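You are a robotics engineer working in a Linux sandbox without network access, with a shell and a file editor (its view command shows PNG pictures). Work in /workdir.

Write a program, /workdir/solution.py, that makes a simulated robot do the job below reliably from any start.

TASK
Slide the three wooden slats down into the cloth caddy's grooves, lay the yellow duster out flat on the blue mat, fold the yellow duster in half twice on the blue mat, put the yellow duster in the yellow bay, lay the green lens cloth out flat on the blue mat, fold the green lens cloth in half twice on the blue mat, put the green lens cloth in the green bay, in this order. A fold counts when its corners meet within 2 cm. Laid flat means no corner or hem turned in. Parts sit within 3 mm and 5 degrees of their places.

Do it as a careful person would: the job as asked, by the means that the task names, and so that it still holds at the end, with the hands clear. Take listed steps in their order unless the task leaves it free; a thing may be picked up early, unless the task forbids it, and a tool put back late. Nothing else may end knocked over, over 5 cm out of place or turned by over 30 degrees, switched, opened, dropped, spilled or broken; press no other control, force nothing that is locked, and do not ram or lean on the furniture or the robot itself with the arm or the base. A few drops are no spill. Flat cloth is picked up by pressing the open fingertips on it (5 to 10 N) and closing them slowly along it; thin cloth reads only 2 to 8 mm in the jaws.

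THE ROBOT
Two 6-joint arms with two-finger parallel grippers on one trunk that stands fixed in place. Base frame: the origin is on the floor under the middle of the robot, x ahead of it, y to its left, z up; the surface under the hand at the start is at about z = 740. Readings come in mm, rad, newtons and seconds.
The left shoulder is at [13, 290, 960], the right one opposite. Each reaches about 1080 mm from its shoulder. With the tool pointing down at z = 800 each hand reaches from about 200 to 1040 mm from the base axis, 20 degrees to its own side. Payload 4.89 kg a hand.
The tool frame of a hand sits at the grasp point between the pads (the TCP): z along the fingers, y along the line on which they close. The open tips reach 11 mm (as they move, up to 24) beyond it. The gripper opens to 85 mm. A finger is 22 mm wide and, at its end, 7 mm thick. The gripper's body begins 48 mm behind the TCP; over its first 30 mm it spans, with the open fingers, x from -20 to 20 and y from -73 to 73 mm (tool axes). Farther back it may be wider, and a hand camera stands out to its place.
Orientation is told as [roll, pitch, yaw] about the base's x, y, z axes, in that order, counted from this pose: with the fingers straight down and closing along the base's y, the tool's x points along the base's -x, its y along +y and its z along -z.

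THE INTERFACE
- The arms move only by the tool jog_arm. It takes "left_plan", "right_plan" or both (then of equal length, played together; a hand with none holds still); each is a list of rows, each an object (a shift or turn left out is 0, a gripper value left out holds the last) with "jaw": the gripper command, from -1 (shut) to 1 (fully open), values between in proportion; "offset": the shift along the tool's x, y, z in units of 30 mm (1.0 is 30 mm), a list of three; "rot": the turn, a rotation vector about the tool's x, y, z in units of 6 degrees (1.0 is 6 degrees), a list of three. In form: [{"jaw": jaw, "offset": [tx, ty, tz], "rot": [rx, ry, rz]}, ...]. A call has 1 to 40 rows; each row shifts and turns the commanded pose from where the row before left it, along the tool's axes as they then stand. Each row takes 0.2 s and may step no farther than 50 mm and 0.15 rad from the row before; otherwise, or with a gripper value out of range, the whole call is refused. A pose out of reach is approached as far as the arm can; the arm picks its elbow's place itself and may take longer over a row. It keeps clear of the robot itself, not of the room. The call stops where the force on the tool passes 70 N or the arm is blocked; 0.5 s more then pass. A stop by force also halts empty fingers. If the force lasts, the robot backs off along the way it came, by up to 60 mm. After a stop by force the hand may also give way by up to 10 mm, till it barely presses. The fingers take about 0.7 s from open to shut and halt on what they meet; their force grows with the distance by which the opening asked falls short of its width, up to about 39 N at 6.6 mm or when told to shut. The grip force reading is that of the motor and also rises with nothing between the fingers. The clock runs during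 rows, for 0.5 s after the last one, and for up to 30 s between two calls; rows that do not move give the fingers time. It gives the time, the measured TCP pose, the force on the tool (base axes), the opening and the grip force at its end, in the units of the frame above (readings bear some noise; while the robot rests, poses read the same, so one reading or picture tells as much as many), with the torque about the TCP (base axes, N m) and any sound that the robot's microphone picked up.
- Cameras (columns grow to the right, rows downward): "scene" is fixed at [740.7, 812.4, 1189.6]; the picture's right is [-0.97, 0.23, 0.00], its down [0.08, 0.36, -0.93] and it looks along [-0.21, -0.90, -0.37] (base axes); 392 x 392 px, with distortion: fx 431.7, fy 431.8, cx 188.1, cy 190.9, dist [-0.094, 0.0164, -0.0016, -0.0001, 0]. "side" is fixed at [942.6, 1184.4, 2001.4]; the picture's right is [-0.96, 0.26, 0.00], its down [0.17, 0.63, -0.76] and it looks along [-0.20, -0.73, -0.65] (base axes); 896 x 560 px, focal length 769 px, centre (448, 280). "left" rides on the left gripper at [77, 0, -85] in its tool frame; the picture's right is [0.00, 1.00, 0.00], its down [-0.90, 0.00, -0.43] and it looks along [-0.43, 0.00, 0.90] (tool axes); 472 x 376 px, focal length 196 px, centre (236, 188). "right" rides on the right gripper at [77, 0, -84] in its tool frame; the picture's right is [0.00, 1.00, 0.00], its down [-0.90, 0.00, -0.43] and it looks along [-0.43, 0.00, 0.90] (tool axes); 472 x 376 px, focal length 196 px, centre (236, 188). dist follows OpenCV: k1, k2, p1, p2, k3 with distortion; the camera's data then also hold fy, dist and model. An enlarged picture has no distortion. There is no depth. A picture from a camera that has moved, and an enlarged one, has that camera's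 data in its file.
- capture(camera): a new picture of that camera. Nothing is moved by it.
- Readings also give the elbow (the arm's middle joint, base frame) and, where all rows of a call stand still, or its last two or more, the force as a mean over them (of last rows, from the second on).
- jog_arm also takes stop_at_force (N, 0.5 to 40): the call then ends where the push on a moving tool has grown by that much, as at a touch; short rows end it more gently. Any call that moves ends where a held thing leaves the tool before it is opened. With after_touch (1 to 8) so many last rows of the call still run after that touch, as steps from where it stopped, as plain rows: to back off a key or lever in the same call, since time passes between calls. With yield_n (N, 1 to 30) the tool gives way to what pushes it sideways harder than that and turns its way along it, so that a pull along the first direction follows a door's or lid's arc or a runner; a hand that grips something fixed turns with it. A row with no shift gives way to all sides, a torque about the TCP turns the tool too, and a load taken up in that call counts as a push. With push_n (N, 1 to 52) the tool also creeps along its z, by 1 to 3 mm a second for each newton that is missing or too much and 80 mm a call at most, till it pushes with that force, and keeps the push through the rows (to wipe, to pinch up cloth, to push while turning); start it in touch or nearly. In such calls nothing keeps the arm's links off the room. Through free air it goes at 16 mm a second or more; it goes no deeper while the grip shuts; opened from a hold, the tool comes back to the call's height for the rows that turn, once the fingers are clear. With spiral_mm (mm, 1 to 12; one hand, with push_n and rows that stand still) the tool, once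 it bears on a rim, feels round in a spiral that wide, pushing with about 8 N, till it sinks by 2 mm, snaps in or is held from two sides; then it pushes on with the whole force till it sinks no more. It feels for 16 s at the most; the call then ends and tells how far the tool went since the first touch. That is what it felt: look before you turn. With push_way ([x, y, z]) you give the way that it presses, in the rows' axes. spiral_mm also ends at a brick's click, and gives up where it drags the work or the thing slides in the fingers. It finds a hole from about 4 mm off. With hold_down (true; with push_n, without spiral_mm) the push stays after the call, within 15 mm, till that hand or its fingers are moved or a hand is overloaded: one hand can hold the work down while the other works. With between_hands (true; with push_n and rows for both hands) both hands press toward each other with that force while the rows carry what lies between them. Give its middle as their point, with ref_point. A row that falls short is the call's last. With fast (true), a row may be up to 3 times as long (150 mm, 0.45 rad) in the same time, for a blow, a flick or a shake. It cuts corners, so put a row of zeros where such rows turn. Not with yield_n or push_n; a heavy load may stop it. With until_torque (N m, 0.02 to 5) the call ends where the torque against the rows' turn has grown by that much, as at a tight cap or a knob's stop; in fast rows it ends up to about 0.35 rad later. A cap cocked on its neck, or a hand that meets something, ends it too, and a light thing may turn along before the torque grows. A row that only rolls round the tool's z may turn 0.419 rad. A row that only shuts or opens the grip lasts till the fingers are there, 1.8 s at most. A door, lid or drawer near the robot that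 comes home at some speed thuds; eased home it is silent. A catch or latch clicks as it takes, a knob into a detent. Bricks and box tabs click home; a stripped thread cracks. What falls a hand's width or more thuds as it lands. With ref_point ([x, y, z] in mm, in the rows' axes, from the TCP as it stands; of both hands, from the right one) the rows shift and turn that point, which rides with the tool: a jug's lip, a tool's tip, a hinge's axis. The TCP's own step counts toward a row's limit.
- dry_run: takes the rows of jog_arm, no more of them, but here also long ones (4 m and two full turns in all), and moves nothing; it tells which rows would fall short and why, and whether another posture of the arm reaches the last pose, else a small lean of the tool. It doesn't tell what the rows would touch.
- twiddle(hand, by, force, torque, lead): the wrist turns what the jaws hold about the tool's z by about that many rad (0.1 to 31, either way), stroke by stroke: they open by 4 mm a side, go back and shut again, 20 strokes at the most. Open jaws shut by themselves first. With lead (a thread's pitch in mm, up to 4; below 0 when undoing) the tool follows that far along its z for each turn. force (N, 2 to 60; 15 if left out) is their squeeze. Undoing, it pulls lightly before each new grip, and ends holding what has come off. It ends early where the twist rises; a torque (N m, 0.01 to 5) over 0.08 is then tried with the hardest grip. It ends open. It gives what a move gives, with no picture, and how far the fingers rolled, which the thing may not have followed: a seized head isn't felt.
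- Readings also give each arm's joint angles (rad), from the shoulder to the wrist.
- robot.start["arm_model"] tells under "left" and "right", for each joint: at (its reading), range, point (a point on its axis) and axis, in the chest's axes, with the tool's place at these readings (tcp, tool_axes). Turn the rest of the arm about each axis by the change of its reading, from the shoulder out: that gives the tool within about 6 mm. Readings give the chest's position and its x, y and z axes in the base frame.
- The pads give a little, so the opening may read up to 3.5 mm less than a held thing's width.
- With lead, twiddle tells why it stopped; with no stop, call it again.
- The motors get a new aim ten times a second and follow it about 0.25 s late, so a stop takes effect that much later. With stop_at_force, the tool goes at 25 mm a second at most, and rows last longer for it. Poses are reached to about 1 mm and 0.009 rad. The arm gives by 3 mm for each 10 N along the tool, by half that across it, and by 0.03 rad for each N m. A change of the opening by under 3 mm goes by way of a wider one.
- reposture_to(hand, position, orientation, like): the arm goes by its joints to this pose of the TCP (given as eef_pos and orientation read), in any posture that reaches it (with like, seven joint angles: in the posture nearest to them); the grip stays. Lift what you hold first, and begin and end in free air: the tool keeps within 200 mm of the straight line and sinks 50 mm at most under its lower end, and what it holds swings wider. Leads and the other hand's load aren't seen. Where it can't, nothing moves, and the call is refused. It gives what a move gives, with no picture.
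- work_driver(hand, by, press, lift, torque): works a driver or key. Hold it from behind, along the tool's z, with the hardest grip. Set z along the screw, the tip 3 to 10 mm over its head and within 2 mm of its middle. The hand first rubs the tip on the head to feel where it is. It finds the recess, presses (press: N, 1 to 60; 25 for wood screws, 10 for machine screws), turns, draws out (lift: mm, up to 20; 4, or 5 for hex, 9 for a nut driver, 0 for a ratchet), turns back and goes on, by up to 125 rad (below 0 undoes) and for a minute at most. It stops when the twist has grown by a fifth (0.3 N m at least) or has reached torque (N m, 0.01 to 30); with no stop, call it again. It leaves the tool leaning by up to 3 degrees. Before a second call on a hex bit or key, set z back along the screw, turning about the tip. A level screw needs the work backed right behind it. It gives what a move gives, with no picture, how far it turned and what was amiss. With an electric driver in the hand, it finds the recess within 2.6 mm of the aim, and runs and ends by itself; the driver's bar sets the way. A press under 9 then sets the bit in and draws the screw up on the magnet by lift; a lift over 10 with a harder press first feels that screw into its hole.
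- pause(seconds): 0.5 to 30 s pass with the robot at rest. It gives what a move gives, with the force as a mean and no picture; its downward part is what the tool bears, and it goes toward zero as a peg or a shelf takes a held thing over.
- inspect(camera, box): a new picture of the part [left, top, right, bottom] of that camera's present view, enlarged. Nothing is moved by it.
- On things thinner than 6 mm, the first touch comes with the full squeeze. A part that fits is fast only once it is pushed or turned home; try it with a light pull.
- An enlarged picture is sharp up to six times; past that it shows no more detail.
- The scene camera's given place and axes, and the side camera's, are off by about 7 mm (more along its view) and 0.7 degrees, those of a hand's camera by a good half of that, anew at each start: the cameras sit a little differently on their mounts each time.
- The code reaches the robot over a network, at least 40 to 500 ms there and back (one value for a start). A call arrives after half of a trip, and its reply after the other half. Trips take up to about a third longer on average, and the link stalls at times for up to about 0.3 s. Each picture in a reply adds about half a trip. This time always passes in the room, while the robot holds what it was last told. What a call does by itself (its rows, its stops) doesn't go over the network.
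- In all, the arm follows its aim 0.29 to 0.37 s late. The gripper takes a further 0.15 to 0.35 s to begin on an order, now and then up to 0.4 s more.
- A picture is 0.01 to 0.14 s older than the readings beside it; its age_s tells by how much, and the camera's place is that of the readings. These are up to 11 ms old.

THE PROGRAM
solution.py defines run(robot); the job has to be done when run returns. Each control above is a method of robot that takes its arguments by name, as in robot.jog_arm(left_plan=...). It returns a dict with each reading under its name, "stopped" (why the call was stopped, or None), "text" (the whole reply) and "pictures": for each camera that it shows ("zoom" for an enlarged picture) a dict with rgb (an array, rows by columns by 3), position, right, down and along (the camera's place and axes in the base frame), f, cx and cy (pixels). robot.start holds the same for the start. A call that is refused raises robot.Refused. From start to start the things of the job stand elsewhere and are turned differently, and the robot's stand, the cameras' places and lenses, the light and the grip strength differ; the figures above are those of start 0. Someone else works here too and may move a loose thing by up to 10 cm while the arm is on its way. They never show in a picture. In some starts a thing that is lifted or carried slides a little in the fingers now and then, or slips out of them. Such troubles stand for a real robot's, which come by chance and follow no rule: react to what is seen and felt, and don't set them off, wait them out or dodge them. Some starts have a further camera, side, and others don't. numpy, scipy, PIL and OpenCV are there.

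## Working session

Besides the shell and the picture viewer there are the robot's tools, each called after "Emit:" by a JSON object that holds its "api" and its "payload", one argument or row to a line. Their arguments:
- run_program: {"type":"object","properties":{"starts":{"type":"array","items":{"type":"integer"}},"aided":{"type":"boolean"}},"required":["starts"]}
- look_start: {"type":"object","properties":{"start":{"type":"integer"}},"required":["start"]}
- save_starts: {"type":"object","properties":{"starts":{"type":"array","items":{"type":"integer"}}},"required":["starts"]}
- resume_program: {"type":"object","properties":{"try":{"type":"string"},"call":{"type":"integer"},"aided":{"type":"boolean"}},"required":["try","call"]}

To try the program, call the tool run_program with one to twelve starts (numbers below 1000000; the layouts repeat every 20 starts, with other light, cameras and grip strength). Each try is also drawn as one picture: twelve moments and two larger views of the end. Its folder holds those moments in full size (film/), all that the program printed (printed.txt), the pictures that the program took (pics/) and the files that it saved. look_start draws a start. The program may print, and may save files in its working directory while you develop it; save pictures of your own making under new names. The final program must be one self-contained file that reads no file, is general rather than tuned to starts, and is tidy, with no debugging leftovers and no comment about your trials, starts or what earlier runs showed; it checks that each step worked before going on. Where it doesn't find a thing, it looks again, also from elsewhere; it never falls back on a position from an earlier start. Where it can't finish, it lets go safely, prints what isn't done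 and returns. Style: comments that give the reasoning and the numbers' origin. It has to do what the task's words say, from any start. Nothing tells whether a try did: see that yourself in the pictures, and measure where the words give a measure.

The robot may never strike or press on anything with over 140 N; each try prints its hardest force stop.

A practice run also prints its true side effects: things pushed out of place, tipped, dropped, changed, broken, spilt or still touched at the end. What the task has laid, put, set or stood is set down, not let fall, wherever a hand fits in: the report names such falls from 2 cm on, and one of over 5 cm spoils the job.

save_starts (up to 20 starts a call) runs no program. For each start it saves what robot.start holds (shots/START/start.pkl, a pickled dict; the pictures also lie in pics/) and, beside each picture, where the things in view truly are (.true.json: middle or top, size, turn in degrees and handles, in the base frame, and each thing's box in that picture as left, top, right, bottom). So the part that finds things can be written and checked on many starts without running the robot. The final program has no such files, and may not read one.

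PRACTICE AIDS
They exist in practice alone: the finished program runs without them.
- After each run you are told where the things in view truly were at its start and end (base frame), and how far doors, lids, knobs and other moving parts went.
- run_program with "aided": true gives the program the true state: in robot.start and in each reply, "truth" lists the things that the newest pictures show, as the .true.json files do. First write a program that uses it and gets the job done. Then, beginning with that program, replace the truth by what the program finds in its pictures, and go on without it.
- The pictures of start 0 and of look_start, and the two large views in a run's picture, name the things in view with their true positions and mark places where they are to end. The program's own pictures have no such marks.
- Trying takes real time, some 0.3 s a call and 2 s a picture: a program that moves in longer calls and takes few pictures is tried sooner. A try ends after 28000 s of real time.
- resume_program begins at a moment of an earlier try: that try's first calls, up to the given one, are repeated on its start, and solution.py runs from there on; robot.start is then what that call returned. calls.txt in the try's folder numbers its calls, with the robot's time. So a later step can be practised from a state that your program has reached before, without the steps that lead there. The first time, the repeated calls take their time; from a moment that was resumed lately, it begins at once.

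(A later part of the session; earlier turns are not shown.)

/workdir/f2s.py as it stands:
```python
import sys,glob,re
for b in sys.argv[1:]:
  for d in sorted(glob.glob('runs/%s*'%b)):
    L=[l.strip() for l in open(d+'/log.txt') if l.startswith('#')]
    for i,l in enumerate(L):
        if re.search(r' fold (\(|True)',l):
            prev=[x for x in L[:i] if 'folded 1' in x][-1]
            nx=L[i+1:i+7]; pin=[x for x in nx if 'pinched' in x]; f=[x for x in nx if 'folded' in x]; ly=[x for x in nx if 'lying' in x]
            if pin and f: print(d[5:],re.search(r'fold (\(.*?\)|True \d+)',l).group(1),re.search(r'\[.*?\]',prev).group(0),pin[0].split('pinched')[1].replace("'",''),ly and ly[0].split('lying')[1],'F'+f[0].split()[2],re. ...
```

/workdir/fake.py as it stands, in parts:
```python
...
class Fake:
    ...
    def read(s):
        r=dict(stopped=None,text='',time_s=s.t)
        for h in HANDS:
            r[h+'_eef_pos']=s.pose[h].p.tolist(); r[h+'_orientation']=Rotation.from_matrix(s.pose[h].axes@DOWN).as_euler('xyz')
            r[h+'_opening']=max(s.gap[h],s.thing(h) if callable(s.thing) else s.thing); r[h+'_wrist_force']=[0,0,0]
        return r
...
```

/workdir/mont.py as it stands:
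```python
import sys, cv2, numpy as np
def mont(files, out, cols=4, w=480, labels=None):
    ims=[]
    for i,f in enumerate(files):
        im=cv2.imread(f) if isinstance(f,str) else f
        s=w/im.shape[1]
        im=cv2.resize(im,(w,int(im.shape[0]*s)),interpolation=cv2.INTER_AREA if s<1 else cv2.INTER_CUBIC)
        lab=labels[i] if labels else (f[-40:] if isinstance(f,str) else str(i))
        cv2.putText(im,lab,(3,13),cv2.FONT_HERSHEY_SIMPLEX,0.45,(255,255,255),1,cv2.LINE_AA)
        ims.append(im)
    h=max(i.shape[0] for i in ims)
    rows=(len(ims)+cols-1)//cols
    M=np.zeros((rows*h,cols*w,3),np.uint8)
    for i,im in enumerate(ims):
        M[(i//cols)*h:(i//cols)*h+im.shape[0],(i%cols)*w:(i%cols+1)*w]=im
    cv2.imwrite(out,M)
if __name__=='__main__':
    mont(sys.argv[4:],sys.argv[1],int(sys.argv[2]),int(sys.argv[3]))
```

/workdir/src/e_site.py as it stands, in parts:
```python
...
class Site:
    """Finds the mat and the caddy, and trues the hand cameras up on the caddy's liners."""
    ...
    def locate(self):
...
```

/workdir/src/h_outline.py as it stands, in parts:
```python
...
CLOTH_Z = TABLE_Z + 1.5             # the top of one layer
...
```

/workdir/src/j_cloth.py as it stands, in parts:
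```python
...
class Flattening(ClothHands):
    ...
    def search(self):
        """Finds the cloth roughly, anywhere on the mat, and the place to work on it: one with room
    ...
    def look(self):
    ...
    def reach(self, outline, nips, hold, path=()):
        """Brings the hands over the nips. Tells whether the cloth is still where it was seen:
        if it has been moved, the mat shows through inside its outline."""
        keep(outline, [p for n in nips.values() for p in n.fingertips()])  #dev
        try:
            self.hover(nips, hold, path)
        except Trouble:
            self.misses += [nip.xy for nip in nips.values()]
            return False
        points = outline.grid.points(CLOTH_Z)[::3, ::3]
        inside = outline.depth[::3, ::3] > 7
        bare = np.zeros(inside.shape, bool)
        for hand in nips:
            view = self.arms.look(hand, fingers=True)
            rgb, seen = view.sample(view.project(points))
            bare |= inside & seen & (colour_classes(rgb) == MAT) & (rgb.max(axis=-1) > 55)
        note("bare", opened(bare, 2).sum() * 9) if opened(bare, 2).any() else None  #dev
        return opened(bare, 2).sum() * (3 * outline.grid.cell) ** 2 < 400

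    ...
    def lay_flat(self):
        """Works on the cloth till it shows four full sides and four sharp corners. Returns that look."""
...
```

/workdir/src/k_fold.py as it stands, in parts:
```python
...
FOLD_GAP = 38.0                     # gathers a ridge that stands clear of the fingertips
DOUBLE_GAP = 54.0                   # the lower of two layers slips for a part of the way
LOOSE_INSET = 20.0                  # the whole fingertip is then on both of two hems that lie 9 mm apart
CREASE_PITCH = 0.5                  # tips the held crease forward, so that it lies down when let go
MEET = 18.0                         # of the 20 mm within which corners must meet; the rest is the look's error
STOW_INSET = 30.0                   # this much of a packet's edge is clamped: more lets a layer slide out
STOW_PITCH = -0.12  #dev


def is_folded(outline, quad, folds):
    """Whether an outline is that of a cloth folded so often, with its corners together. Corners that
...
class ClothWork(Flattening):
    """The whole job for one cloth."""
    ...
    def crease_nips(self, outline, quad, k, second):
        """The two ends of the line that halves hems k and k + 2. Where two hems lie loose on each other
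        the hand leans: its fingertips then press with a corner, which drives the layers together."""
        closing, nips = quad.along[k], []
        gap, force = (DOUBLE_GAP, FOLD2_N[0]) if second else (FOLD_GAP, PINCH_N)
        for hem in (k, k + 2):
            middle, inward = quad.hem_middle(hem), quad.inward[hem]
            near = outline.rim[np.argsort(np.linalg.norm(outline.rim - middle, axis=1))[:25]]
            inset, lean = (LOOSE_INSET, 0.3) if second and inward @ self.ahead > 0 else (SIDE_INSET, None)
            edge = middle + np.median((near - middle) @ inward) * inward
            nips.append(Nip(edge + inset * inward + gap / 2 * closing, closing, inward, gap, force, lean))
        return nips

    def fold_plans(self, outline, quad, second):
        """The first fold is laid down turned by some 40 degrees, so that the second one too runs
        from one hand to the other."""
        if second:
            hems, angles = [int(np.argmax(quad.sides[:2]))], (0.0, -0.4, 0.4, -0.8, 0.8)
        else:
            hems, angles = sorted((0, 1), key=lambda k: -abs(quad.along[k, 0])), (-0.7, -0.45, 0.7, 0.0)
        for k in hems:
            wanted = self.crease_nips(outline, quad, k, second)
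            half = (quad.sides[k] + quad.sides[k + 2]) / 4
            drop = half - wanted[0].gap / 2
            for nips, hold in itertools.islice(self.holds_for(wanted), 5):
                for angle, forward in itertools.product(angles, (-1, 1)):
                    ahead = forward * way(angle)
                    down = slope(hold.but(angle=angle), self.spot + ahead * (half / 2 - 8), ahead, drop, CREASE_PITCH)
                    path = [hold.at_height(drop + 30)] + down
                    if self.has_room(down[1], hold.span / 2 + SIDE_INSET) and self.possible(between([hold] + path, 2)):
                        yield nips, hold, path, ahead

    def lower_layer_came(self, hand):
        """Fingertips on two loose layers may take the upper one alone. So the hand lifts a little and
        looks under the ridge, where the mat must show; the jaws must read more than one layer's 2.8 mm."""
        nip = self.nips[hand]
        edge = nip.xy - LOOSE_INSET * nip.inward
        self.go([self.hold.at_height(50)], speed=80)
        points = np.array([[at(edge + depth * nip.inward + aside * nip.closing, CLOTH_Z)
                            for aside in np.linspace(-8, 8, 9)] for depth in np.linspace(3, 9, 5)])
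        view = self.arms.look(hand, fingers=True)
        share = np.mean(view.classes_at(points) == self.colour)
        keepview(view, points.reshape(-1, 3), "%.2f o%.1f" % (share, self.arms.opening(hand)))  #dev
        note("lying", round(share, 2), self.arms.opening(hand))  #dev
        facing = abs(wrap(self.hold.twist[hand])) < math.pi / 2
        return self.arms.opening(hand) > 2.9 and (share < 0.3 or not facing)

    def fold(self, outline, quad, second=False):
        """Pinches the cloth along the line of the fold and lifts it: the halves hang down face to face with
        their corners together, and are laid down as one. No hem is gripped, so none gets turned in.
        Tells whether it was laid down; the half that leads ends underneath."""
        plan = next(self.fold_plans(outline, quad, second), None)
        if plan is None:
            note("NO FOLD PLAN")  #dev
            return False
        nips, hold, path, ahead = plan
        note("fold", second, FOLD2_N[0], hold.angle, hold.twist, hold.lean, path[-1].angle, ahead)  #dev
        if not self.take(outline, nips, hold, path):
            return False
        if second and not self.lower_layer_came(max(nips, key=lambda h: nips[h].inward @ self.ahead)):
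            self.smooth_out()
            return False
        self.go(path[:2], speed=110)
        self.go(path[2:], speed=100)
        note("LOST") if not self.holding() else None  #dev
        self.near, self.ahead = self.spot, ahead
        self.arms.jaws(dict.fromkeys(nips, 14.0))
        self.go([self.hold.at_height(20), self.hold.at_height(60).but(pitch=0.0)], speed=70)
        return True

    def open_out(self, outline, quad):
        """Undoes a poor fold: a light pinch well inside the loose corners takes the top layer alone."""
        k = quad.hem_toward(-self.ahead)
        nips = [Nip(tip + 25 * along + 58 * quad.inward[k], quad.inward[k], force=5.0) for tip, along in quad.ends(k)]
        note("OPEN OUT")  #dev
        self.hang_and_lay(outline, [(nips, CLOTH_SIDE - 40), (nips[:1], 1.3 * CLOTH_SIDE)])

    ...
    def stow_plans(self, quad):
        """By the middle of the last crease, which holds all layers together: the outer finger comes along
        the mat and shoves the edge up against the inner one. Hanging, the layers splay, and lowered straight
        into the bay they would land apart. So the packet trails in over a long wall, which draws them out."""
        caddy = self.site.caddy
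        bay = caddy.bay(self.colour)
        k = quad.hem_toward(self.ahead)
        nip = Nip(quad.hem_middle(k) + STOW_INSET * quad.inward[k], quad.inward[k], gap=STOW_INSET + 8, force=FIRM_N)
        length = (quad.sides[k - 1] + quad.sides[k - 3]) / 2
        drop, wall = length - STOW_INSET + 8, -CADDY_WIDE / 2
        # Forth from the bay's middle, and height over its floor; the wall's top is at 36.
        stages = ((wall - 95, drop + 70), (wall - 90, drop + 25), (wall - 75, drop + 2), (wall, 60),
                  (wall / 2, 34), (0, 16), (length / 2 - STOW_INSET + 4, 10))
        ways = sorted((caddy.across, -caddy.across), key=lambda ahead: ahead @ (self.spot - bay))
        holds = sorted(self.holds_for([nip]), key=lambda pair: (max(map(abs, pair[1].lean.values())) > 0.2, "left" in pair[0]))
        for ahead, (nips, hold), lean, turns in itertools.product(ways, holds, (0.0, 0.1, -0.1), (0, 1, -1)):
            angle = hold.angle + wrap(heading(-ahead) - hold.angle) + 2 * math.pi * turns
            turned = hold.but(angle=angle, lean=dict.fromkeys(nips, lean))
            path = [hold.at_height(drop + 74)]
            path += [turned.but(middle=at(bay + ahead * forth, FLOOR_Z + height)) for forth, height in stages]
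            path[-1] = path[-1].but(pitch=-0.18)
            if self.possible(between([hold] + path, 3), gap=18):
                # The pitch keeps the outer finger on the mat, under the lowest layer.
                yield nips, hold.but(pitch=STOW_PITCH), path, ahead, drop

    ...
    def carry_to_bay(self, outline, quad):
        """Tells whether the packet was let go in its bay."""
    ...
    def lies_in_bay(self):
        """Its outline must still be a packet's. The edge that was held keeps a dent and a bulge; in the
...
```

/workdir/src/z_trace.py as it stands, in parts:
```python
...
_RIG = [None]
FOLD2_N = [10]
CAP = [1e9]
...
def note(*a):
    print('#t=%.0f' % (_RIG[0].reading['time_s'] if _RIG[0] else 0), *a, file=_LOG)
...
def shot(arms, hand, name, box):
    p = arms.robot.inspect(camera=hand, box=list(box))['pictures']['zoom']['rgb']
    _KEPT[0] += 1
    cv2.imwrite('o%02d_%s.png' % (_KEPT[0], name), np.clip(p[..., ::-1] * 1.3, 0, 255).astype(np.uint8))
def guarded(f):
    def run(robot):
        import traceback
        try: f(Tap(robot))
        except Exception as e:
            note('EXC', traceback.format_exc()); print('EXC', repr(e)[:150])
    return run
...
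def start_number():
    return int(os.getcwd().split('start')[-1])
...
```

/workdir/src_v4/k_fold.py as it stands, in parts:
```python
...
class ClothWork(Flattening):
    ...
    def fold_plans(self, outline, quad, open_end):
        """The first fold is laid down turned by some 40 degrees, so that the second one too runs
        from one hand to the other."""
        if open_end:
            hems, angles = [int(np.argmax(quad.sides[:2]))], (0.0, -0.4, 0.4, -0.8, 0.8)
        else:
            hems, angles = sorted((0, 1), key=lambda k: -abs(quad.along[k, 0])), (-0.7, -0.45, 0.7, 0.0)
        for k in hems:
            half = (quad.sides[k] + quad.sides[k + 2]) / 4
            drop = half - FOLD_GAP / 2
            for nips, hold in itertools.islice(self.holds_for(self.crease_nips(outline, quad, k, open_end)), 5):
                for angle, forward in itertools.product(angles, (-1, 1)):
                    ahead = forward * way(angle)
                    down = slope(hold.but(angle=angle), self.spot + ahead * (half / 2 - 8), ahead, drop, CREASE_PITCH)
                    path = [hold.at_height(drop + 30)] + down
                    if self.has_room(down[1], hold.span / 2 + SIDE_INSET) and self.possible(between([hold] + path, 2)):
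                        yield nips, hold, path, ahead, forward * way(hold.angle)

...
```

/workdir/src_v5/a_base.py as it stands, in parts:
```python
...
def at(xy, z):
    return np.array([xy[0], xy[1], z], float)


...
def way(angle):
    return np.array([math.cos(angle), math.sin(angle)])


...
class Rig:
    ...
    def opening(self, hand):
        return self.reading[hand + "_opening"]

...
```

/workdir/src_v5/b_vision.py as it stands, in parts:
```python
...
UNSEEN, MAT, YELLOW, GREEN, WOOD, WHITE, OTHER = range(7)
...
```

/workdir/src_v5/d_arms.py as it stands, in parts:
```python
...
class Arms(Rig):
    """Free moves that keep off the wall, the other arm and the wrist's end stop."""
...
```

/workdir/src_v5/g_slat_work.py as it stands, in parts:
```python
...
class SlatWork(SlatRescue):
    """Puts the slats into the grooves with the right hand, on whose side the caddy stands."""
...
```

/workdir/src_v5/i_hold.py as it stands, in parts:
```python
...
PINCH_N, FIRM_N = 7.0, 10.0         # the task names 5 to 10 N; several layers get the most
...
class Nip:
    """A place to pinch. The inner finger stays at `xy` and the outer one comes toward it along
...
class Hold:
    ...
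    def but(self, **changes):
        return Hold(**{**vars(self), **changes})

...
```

```bash
cd /workdir; cp -r src src_v6; python3 - <<'E'
import re
p='src/k_fold.py'; s=open(p).read()
s=s.replace('''DOUBLE_GAP = 54.0                   # the lower of two layers slips for a part of the way
LOOSE_INSET = 20.0                  # the whole fingertip is then on both of two hems that lie 9 mm apart
''','''LEDGE = 14.0
LOOSE_INSET, LOOSE_LEAN = 13.0, 0.3
DOZE = False  #dev
''')
s=s.replace("STOW_PITCH = -0.12  #dev\n","STOW_PITCH = -0.12                  # keeps the outer finger on the mat, under the lowest layer\n")
s=s.replace('''                # The pitch keeps the outer finger on the mat, under the lowest layer.
''','')
s=s.replace('''        gap, force = (DOUBLE_GAP, FOLD2_N[0]) if second else (FOLD_GAP, PINCH_N)
''','')
s=s.replace("(LOOSE_INSET, 0.3) if second","(LOOSE_INSET, LOOSE_LEAN) if second")
s=s.replace('''            nips.append(Nip(edge + inset * inward + gap / 2 * closing, closing, inward, gap, force, lean))
''','''            nips.append(Nip(edge + inset * inward + FOLD_GAP / 2 * closing, closing, inward, FOLD_GAP, lean=lean))
            if DOZE and lean: nips[-1] = Nip(edge + inset * inward, inward, gap=inset + 8)  #dev
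''')
s=s.replace("drop = half - wanted[0].gap / 2","drop = half - FOLD_GAP / 2")
s=s.replace('''                        yield nips, hold, path, ahead

    def lower''','''                        ledge = at(forward * way(hold.angle) * (0 if second else LEDGE), 0)
                        yield nips, hold.but(middle=hold.middle - ledge / 2), path, ahead

    def lower''')
s=s.replace('note("fold", second, FOLD2_N[0], hold.angle','note("fold", second, int(LEDGE), LOOSE_INSET, LOOSE_LEAN, DOZE, hold.angle')
s=s.replace('''        return self.arms.opening(hand) > 2.9 and''','''        if GO_ON[0]: return True  #dev
        return self.arms.opening(hand) > 2.9 and''')
open(p,'w').write(s)
p='src/j_cloth.py'; s=open(p).read()
s=s.replace('''        points = outline.grid.points(CLOTH_Z)[::3, ::3]
''','''        [shot(self.arms, h, "hem", (176, 130, 296, 226)) for h in nips if nips[h].lean]  #dev
        points = outline.grid.points(CLOTH_Z)[::3, ::3]
''')
open(p,'w').write(s)
p='src/z_trace.py'; s=open(p).read()
s=s.replace("FOLD2_N = [10]","GO_ON = [False]")
open(p,'w').write(s)
E
cat > src/exp22.py <<'E'
VARIANTS = [(16, 13, 0.3, False), (12, 12, 0.42, False), (8, 22, 0.3, True)]
def run(robot):
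    global LEDGE, LOOSE_INSET, LOOSE_LEAN, DOZE, MEET
    n = start_number()
    CAP[0] = 820; GO_ON[0] = True; MEET = 24
    arms = Arms(robot); site = Site(arms); site.locate()
    SlatWork(site).run()
    for i, colour in enumerate((YELLOW, GREEN)):
        LEDGE, LOOSE_INSET, LOOSE_LEAN, DOZE = VARIANTS[(n + i) % 3]
        w = ClothWork(site, colour)
        while True:
            o, q = w.lay_flat()
            if not w.fold(o, q): continue
            o, q = w.look()
            if not is_folded(o, q, 1):
                w.open_out(o, q); continue
            laid = w.fold(o, q, True)
            o, q = w.look()
            if laid: break
            if is_folded(o, q, 1) and w.fold(o, q, True):
                o, q = w.look(); break
            w.open_out(o, q)
        is_folded(o, q, 2)
        if w.carry_to_bay(o, q) or w.carry_to_bay(*w.look()): w.lies_in_bay()
run = guarded(run)
E
./mk.sh exp22; cat fake.py | head -60; timeout 300 python3 fake.py 0 2>&1 | tail -20
```

```text
unused globals []
unknown attrs ['hand']
unused attrs ['above', 'apply', 'loss', 'misfit', 'mix', 'nips_at', 'offer', 'outlines', 'placed', 'wood_within']
2393 lines; longest 192
import pickle,sys,numpy as np,os,json,glob,math,time
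os.makedirs('/tmp/fk',exist_ok=True); os.chdir('/tmp/fk'); sys.path.insert(0,'/workdir')
import solution as S
from solution import *
def truth(n):
    T={}
    for f in glob.glob('/workdir/shots/%d/pics/*.true.json'%n):
        for t in json.load(open(f))['things']: T[t['name']+(str(t['centre']) if 'slat' in t['name'] else '')]=t
    return T
class Fake:
    class Refused(Exception): pass
    def __init__(s,n):
        s.start=pickle.load(open('/workdir/shots/%d/start.pkl'%n,'rb')); T=truth(n)
        s.pose={h:Pose(s.start[h+'_eef_pos'],DOWN) for h in HANDS}; s.gap=dict.fromkeys(HANDS,85.); s.t=0; s.thing=3.4
        s.mat=Mat(np.array(T['blue mat']['top'][:2]),1300,540,math.radians(T['blue mat']['yaw']))
        y,g=np.array(T['yellow bay']['top'][:2]),np.array(T['green bay']['top'][:2]); s.caddy=Caddy((y+g)/2,heading(g-y))
        s.slats=[Slat.standing(t['centre'][:2],math.radians(t['yaw'])) for k,t in T.items() if 'slat' in k]
        s.polys=[]; s.inbay=None; s.worst=99; s.spare=99
    def read(s):
        r=dict(stopped=None,text='',time_s=s.t)
        for h in HANDS:
            r[h+'_eef_pos']=s.pose[h].p.tolist(); r[h+'_orientation']=Rotation.from_matrix(s.pose[h].axes@DOWN).as_euler('xyz')
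            r[h+'_opening']=max(s.gap[h],s.thing(h) if callable(s.thing) else s.thing); r[h+'_wrist_force']=[0,0,0]
        return r
    def jog_arm(s,left_plan=None,right_plan=None,**k):
        n=len(left_plan or right_plan); assert 1<=n<=40
        for i in range(n):
            for h,pl in(('left',left_plan),('right',right_plan)):
                if pl:
                    assert len(pl)==n
                    row=pl[i]; o=np.array(row.get('offset',[0,0,0]))*30; r=np.array(row.get('rot',[0,0,0]))*math.radians(6)
                    assert norm(o)<=50 and norm(r)<=0.15,(o,r)
                    p=s.pose[h]; s.pose[h]=Pose(p.p+p.axes@o,p.axes@turn(r))
                    if 'jaw' in row: s.gap[h]=(row['jaw']+1)/2*85
            P={h:Posture(h,s.pose[h]) for h in HANDS}; g=P['left'].gap_to(P['right']); sp=min(p.spare for p in P.values())
            if g<min(s.worst,0) or sp<min(s.spare,-8): print('   tight t=%.0f'%s.t,round(g),round(sp),s.pose['left'].p,s.pose['right'].p)
            s.worst=min(s.worst,g); s.spare=min(s.spare,sp)
        s.t+=n*.2+.7; return s.read()
    def pic(s,h,box=None):
        p=s.pose[h]; f,cx,cy,W,H=196.,236.,188.,472,376
        if box: k=2; f*=k; cx=(cx-box[0])*k; cy=(cy-box[1])*k; W,H=(box[2]-box[0])*k,(box[3]-box[1])*k
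        c=dict(position=p.p+p.axes@[77,0,-85],right=p.axes@[0,1,0],down=p.axes@unit([-.9,0,-.43]),along=p.axes@unit([-.43,0,.9]),f=f,cx=cx,cy=cy,rgb=np.zeros((H,W,3),np.uint8))
        v=View(c,np.zeros(6),False); px=np.stack(np.indices((H,W))[::-1],-1)
        im=c['rgb']; im[:]=(170,130,90); P=v.on_level(px,740); im[s.mat.room(P)>0]=(85,115,140)
        P=v.on_level(px,741.5)[...,:2]
        for poly,col in s.polys:
            ins=np.ones((H,W),bool)
            for a,b in zip(poly,np.roll(poly,-1,0)): ins&=(P-a)@left_of(b-a)>0
            im[ins]=col
        P=v.on_level(px,744); im[s.caddy.distance(P)<0]=(200,195,178)
        for col,rgb in((YELLOW,(220,175,28)),(GREEN,(55,130,75))):
            im[np.abs((P[...,:2]-s.caddy.bay(col))@np.array([s.caddy.along,s.caddy.across]).T).max(-1)<80]=rgb
        if s.inbay: im[np.abs((P[...,:2]-s.caddy.bay(s.inbay[0]))@np.array([s.caddy.along,s.caddy.across]).T).max(-1)<70]=s.inbay[1]
        rays=v.rays(px)
        for sl in s.slats:
            o=(v.place-sl.centre)@sl.axes; d=rays@sl.axes+1e-9; t1,t2=(-SLAT_SIZE/2-o)/d,(SLAT_SIZE/2-o)/d
            a,b=np.minimum(t1,t2).max(-1),np.maximum(t1,t2).min(-1); im[(a<b)&(a>0)]=(180,125,82)
        c['rgb']=cv2.GaussianBlur(im,(0,0),.6); return c
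    def capture(s,camera): return dict(s.read(),pictures={camera:s.pic(camera)})
    def inspect(s,camera,box): return dict(s.read(),pictures={'zoom':s.pic(camera if camera in HANDS else 'left',box if camera in HANDS else (0,0,20,20))})
   tight t=239 -4 115 [551.8 146.4 907.2] [611.6  85.9 907.9]
   tight t=239 -6 93 [547.6 147.6 897.7] [621.9 108.2 898.2]
0 2 ok t=288 looks 8 -6 23
0 3 ok t=208 looks 7 28 12
```

Emit:
{"api": "run_program", "payload": {
  "starts": [184,185,186,187,188,189,190,191,192,193,194,195],
  "aided": true
}}

```text
start 184: the program ran to its end; ended at 821 s after 394 calls; force stops 0; side effects: none; picture: runs/035_start184/film.png
truly, at the start (base frame, mm): cloth caddy middle [426.0, -172.0, 760.0], turned -91.0 degrees; caddy slat middle [611.0, 12.0, 763.0], turned 10.0 degrees; caddy slat middle [298.0, 120.0, 763.0], turned 83.0 degrees; caddy slat middle [531.0, 108.0, 763.0], turned 174.0 degrees; yellow duster middle [354.0, 266.0, 755.0]; blue mat top [470.0, 100.0, 740.0], turned 90.0 degrees; yellow bay top [332.0, -170.0, 744.0], turned -1.0 degrees; green lens cloth middle [392.0, -437.0, 756.0]; green bay top [520.0, -173.0, 744.0], turned -1.0 degrees
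truly, at the end (base frame, mm): cloth caddy middle [428.0, -176.0, 760.0], turned -90.0 degrees; caddy slat middle [428.0, -175.0, 767.0], turned -90.0 degrees; caddy slat middle [240.0, -175.0, 767.0], turned -90.0 degrees; caddy slat middle [616.0, -176.0, 767.0], turned 90.0 degrees; yellow duster middle [323.0, -146.0, 758.0]; blue mat top [470.0, 100.0, 740.0], turned 90.0 degrees; yellow bay top [334.0, -176.0, 744.0], turned 0.0 degrees; green lens cloth middle [534.0, 134.0, 742.0]; green bay top [522.0, -176.0, 744.0], turned 0.0 degrees
EXC TimeoutError('time cap')

start 185: the program ran to its end; ended at 820 s after 399 calls; force stops 0; side effects: green wiper is still touched; picture: runs/035_start185/film.png
truly, at the start (base frame, mm): cloth caddy middle [421.0, -184.0, 760.0], turned -91.0 degrees; caddy slat middle [308.0, 53.0, 763.0], turned 140.0 degrees; caddy slat middle [407.0, 28.0, 763.0], turned -91.0 degrees; caddy slat middle [490.0, 64.0, 763.0], turned 104.0 degrees; yellow duster middle [354.0, 263.0, 754.0]; blue mat top [470.0, 100.0, 740.0], turned 90.0 degrees; yellow bay top [327.0, -182.0, 744.0], turned -1.0 degrees; green lens cloth middle [392.0, -437.0, 756.0]; green bay top [515.0, -186.0, 744.0], turned -1.0 degrees
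truly, at the end (base frame, mm): cloth caddy middle [418.0, -176.0, 760.0], turned -89.0 degrees; caddy slat middle [606.0, -173.0, 767.0], turned 91.0 degrees; caddy slat middle [230.0, -179.0, 767.0], turned 91.0 degrees; caddy slat middle [418.0, -177.0, 767.0], turned 91.0 degrees; yellow duster middle [306.0, -171.0, 751.0]; blue mat top [470.0, 100.0, 740.0], turned 90.0 degrees; yellow bay top [324.0, -178.0, 744.0], turned 1.0 degrees; green lens cloth middle [541.0, 158.0, 743.0]; green bay top [512.0, -174.0, 744.0], turned 1.0 degrees; red t-shirt middle [556.0, 581.0, 774.0]
EXC TimeoutError('time cap')

start 186: the program ran to its end; ended at 776 s after 364 calls; force stops 0; side effects: none; picture: runs/035_start186/film.png
truly, at the start (base frame, mm): cloth caddy middle [435.0, -200.0, 760.0], turned -90.0 degrees; caddy slat middle [283.0, -9.0, 763.0], turned -131.0 degrees; caddy slat middle [584.0, 99.0, 763.0], turned 97.0 degrees; caddy slat middle [431.0, 5.0, 763.0], turned 73.0 degrees; yellow duster middle [354.0, 263.0, 754.0]; blue mat top [470.0, 100.0, 740.0], turned 90.0 degrees; yellow bay top [341.0, -200.0, 744.0], turned 0.0 degrees; green lens cloth middle [392.0, -437.0, 756.0]; green bay top [529.0, -200.0, 744.0], turned 0.0 degrees
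truly, at the end (base frame, mm): cloth caddy middle [436.0, -201.0, 760.0], turned -91.0 degrees; caddy slat middle [624.0, -205.0, 767.0], turned 89.0 degrees; caddy slat middle [248.0, -197.0, 767.0], turned 89.0 degrees; caddy slat middle [436.0, -201.0, 767.0], turned -91.0 degrees; yellow duster middle [342.0, -190.0, 748.0]; blue mat top [470.0, 100.0, 740.0], turned 90.0 degrees; yellow bay top [342.0, -199.0, 744.0], turned -1.0 degrees; green lens cloth middle [522.0, -174.0, 764.0]; green bay top [530.0, -204.0, 744.0], turned -1.0 degrees; red t-shirt middle [556.0, 581.0, 774.0]

start 187: the program ran to its end; ended at 823 s after 414 calls; force stops 0; side effects: yellow wiper is still touched; picture: runs/035_start187/film.png
truly, at the start (base frame, mm): cloth caddy middle [532.0, -201.0, 760.0], turned -90.0 degrees; caddy slat middle [404.0, 54.0, 763.0], turned 107.0 degrees; caddy slat middle [494.0, 43.0, 763.0], turned -80.0 degrees; caddy slat middle [652.0, 94.0, 763.0], turned 3.0 degrees; yellow duster middle [454.0, 263.0, 754.0]; blue mat top [570.0, 100.0, 740.0], turned 90.0 degrees; yellow bay top [438.0, -202.0, 744.0], turned 0.0 degrees; green lens cloth middle [492.0, -437.0, 756.0]; green bay top [626.0, -200.0, 744.0], turned 0.0 degrees
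truly, at the end (base frame, mm): cloth caddy middle [531.0, -199.0, 760.0], turned -90.0 degrees; caddy slat middle [343.0, -200.0, 767.0], turned 90.0 degrees; caddy slat middle [531.0, -199.0, 767.0], turned -90.0 degrees; caddy slat middle [719.0, -198.0, 767.0], turned -90.0 degrees; yellow duster middle [659.0, 51.0, 822.0]; blue mat top [570.0, 100.0, 740.0], turned 90.0 degrees; yellow bay top [437.0, -199.0, 744.0], turned 0.0 degrees; green lens cloth middle [492.0, -437.0, 756.0]; green bay top [625.0, -198.0, 744.0], turned 0.0 degrees
EXC TimeoutError('time cap')

start 188: the program ran to its end; ended at 824 s after 382 calls; force stops 0; side effects: none; picture: runs/035_start188/film.png
truly, at the start (base frame, mm): cloth caddy middle [520.0, -157.0, 760.0], turned -91.0 degrees; caddy slat middle [393.0, 74.0, 763.0], turned 116.0 degrees; caddy slat middle [581.0, 75.0, 763.0], turned 176.0 degrees; caddy slat middle [640.0, -5.0, 763.0], turned -13.0 degrees; yellow duster middle [454.0, 263.0, 754.0]; blue mat top [570.0, 100.0, 740.0], turned 90.0 degrees; yellow bay top [426.0, -155.0, 744.0], turned -1.0 degrees; green lens cloth middle [492.0, -437.0, 756.0]; green bay top [614.0, -159.0, 744.0], turned -1.0 degrees
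truly, at the end (base frame, mm): cloth caddy middle [518.0, -157.0, 760.0], turned -91.0 degrees; caddy slat middle [330.0, -155.0, 767.0], turned 89.0 degrees; caddy slat middle [518.0, -157.0, 767.0], turned 89.0 degrees; caddy slat middle [706.0, -159.0, 767.0], turned -91.0 degrees; yellow duster middle [410.0, -156.0, 753.0]; blue mat top [570.0, 100.0, 740.0], turned 90.0 degrees; yellow bay top [424.0, -156.0, 744.0], turned -1.0 degrees; green lens cloth middle [564.0, 167.0, 745.0]; green bay top [612.0, -158.0, 744.0], turned -1.0 degrees; red t-shirt middle [656.0, 582.0, 774.0]; orange t-shirt middle [873.0, 593.0, 771.0]
EXC TimeoutError('time cap')

start 189: the program ran to its end; ended at 822 s after 339 calls; force stops 0; side effects: none; picture: runs/035_start189/film.png
truly, at the start (base frame, mm): cloth caddy middle [527.0, -196.0, 760.0], turned -90.0 degrees; caddy slat middle [347.0, 124.0, 763.0], turned -84.0 degrees; caddy slat middle [638.0, 68.0, 763.0], turned -69.0 degrees; caddy slat middle [440.0, 93.0, 763.0], turned -120.0 degrees; yellow duster middle [454.0, 263.0, 754.0]; blue mat top [570.0, 100.0, 740.0], turned 90.0 degrees; yellow bay top [433.0, -195.0, 744.0], turned 0.0 degrees; green lens cloth middle [492.0, -437.0, 756.0]; green bay top [621.0, -196.0, 744.0], turned 0.0 degrees
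truly, at the end (base frame, mm): cloth caddy middle [529.0, -191.0, 760.0], turned -90.0 degrees; caddy slat middle [341.0, -192.0, 767.0], turned 90.0 degrees; caddy slat middle [530.0, -192.0, 767.0], turned -90.0 degrees; caddy slat middle [717.0, -192.0, 767.0], turned 90.0 degrees; yellow duster middle [431.0, -187.0, 748.0]; blue mat top [570.0, 100.0, 740.0], turned 90.0 degrees; yellow bay top [435.0, -191.0, 744.0], turned 0.0 degrees; green lens cloth middle [561.0, 132.0, 742.0]; green bay top [623.0, -192.0, 744.0], turned 0.0 degrees
EXC TimeoutError('time cap')

start 190: the program ran to its end; ended at 601 s after 304 calls; force stops 0; side effects: none; picture: runs/035_start190/film.png
truly, at the start (base frame, mm): cloth caddy middle [498.0, -216.0, 760.0], turned -89.0 degrees; caddy slat middle [599.0, -83.0, 763.0], turned -1.0 degrees; caddy slat middle [323.0, 125.0, 763.0], turned -115.0 degrees; caddy slat middle [503.0, 83.0, 763.0], turned 148.0 degrees; yellow duster middle [409.0, 218.0, 759.0]; blue mat top [520.0, 50.0, 740.0], turned 90.0 degrees; yellow bay top [404.0, -217.0, 744.0], turned 1.0 degrees; green lens cloth middle [442.0, -487.0, 756.0]; green bay top [592.0, -215.0, 744.0], turned 1.0 degrees
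truly, at the end (base frame, mm): cloth caddy middle [498.0, -225.0, 760.0], turned -90.0 degrees; caddy slat middle [498.0, -224.0, 767.0], turned -91.0 degrees; caddy slat middle [310.0, -223.0, 767.0], turned 90.0 degrees; caddy slat middle [686.0, -226.0, 767.0], turned 90.0 degrees; yellow duster middle [404.0, -187.0, 759.0]; blue mat top [520.0, 50.0, 740.0], turned 90.0 degrees; yellow bay top [404.0, -224.0, 744.0], turned 0.0 degrees; green lens cloth middle [582.0, -198.0, 764.0]; green bay top [592.0, -226.0, 744.0], turned 0.0 degrees; red t-shirt middle [606.0, 531.0, 774.0]

start 191: the program ran to its end; ended at 825 s after 400 calls; force stops 0; side effects: none; picture: runs/035_start191/film.png
truly, at the start (base frame, mm): cloth caddy middle [485.0, -200.0, 760.0], turned -90.0 degrees; caddy slat middle [332.0, 123.0, 763.0], turned -132.0 degrees; caddy slat middle [459.0, 46.0, 763.0], turned -90.0 degrees; caddy slat middle [548.0, 17.0, 763.0], turned -54.0 degrees; yellow duster middle [407.0, 263.0, 756.0]; blue mat top [520.0, 100.0, 740.0], turned 90.0 degrees; yellow bay top [391.0, -200.0, 744.0], turned 0.0 degrees; green lens cloth middle [442.0, -437.0, 756.0]; green bay top [579.0, -200.0, 744.0], turned 0.0 degrees
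truly, at the end (base frame, mm): cloth caddy middle [483.0, -205.0, 760.0], turned -89.0 degrees; caddy slat middle [671.0, -201.0, 767.0], turned 91.0 degrees; caddy slat middle [295.0, -208.0, 767.0], turned 91.0 degrees; caddy slat middle [483.0, -204.0, 767.0], turned -89.0 degrees; yellow duster middle [391.0, -170.0, 762.0]; blue mat top [520.0, 100.0, 740.0], turned 90.0 degrees; yellow bay top [389.0, -206.0, 744.0], turned 1.0 degrees; green lens cloth middle [557.0, 100.0, 745.0]; green bay top [577.0, -203.0, 744.0], turned 1.0 degrees
EXC TimeoutError('time cap')

start 192: the program ran to its end; ended at 824 s after 388 calls; force stops 0; side effects: green wiper is still touched; picture: runs/035_start192/film.png
truly, at the start (base frame, mm): cloth caddy middle [435.0, -200.0, 760.0], turned -90.0 degrees; caddy slat middle [285.0, 35.0, 763.0], turned 94.0 degrees; caddy slat middle [549.0, 11.0, 763.0], turned -114.0 degrees; caddy slat middle [419.0, 45.0, 763.0], turned -109.0 degrees; yellow duster middle [354.0, 263.0, 754.0]; blue mat top [470.0, 100.0, 740.0], turned 90.0 degrees; yellow bay top [341.0, -200.0, 744.0], turned 0.0 degrees; green lens cloth middle [392.0, -437.0, 756.0]; green bay top [529.0, -200.0, 744.0], turned 0.0 degrees
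truly, at the end (base frame, mm): cloth caddy middle [434.0, -196.0, 760.0], turned -90.0 degrees; caddy slat middle [246.0, -197.0, 767.0], turned -90.0 degrees; caddy slat middle [434.0, -197.0, 767.0], turned 90.0 degrees; caddy slat middle [622.0, -197.0, 767.0], turned 90.0 degrees; yellow duster middle [340.0, -193.0, 749.0]; blue mat top [470.0, 100.0, 740.0], turned 90.0 degrees; yellow bay top [340.0, -196.0, 744.0], turned 0.0 degrees; green lens cloth middle [558.0, 143.0, 744.0]; green bay top [528.0, -197.0, 744.0], turned 0.0 degrees; red t-shirt middle [556.0, 581.0, 774.0]
EXC TimeoutError('time cap')

start 193: the program ran to its end; ended at 549 s after 284 calls; force stops 0; side effects: none; picture: runs/035_start193/film.png
truly, at the start (base frame, mm): cloth caddy middle [635.0, -200.0, 760.0], turned -90.0 degrees; caddy slat middle [465.0, 28.0, 763.0], turned -93.0 degrees; caddy slat middle [629.0, 1.0, 763.0], turned -83.0 degrees; caddy slat middle [535.0, 79.0, 763.0], turned -100.0 degrees; yellow duster middle [555.0, 265.0, 755.0]; blue mat top [670.0, 100.0, 740.0], turned 90.0 degrees; yellow bay top [541.0, -200.0, 744.0], turned 0.0 degrees; green lens cloth middle [592.0, -436.0, 756.0]; green bay top [729.0, -200.0, 744.0], turned 0.0 degrees
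truly, at the end (base frame, mm): cloth caddy middle [637.0, -205.0, 760.0], turned -89.0 degrees; caddy slat middle [637.0, -205.0, 767.0], turned 91.0 degrees; caddy slat middle [449.0, -209.0, 767.0], turned -89.0 degrees; caddy slat middle [825.0, -201.0, 767.0], turned 91.0 degrees; yellow duster middle [540.0, -172.0, 760.0]; blue mat top [670.0, 100.0, 740.0], turned 90.0 degrees; yellow bay top [543.0, -207.0, 744.0], turned 1.0 degrees; green lens cloth middle [599.0, 132.0, 748.0]; green bay top [731.0, -203.0, 744.0], turned 1.0 degrees
EXC Trouble('no hand reaches both it and its bay')

start 194: the program ran to its end; ended at 822 s after 393 calls; force stops 0; side effects: none; picture: runs/035_start194/film.png
truly, at the start (base frame, mm): cloth caddy middle [535.0, -200.0, 760.0], turned -90.0 degrees; caddy slat middle [462.0, -59.0, 763.0], turned -11.0 degrees; caddy slat middle [495.0, 155.0, 763.0], turned -94.0 degrees; caddy slat middle [610.0, 98.0, 763.0], turned 47.0 degrees; yellow duster middle [453.0, 265.0, 756.0]; blue mat top [570.0, 100.0, 740.0], turned 90.0 degrees; yellow bay top [441.0, -200.0, 744.0], turned 0.0 degrees; green lens cloth middle [492.0, -437.0, 756.0]; green bay top [629.0, -200.0, 744.0], turned 0.0 degrees
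truly, at the end (base frame, mm): cloth caddy middle [533.0, -207.0, 760.0], turned -89.0 degrees; caddy slat middle [533.0, -206.0, 767.0], turned -89.0 degrees; caddy slat middle [345.0, -211.0, 767.0], turned 91.0 degrees; caddy slat middle [721.0, -203.0, 767.0], turned -89.0 degrees; yellow duster middle [439.0, -182.0, 761.0]; blue mat top [570.0, 100.0, 740.0], turned 90.0 degrees; yellow bay top [439.0, -209.0, 744.0], turned 1.0 degrees; green lens cloth middle [625.0, -198.0, 748.0]; green bay top [627.0, -205.0, 744.0], turned 1.0 degrees
EXC TimeoutError('time cap')

start 195: the program ran to its end; ended at 820 s after 433 calls; force stops 0; side effects: none; picture: runs/035_start195/film.png
truly, at the start (base frame, mm): cloth caddy middle [635.0, -200.0, 760.0], turned -90.0 degrees; caddy slat middle [742.0, 47.0, 763.0], turned 98.0 degrees; caddy slat middle [484.0, 100.0, 763.0], turned 109.0 degrees; caddy slat middle [630.0, 61.0, 763.0], turned -84.0 degrees; yellow duster middle [554.0, 263.0, 754.0]; blue mat top [670.0, 100.0, 740.0], turned 90.0 degrees; yellow bay top [541.0, -200.0, 744.0], turned 0.0 degrees; green lens cloth middle [592.0, -437.0, 756.0]; green bay top [729.0, -200.0, 744.0], turned 0.0 degrees
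truly, at the end (base frame, mm): cloth caddy middle [636.0, -199.0, 760.0], turned -90.0 degrees; caddy slat middle [824.0, -200.0, 767.0], turned 90.0 degrees; caddy slat middle [636.0, -199.0, 767.0], turned 90.0 degrees; caddy slat middle [448.0, -199.0, 767.0], turned -90.0 degrees; yellow duster middle [585.0, 124.0, 743.0]; blue mat top [670.0, 100.0, 740.0], turned 90.0 degrees; yellow bay top [542.0, -199.0, 744.0], turned 0.0 degrees; green lens cloth middle [592.0, -437.0, 756.0]; green bay top [730.0, -199.0, 744.0], turned 0.0 degrees; orange t-shirt middle [973.0, 592.0, 771.0]
EXC TimeoutError('time cap')
```

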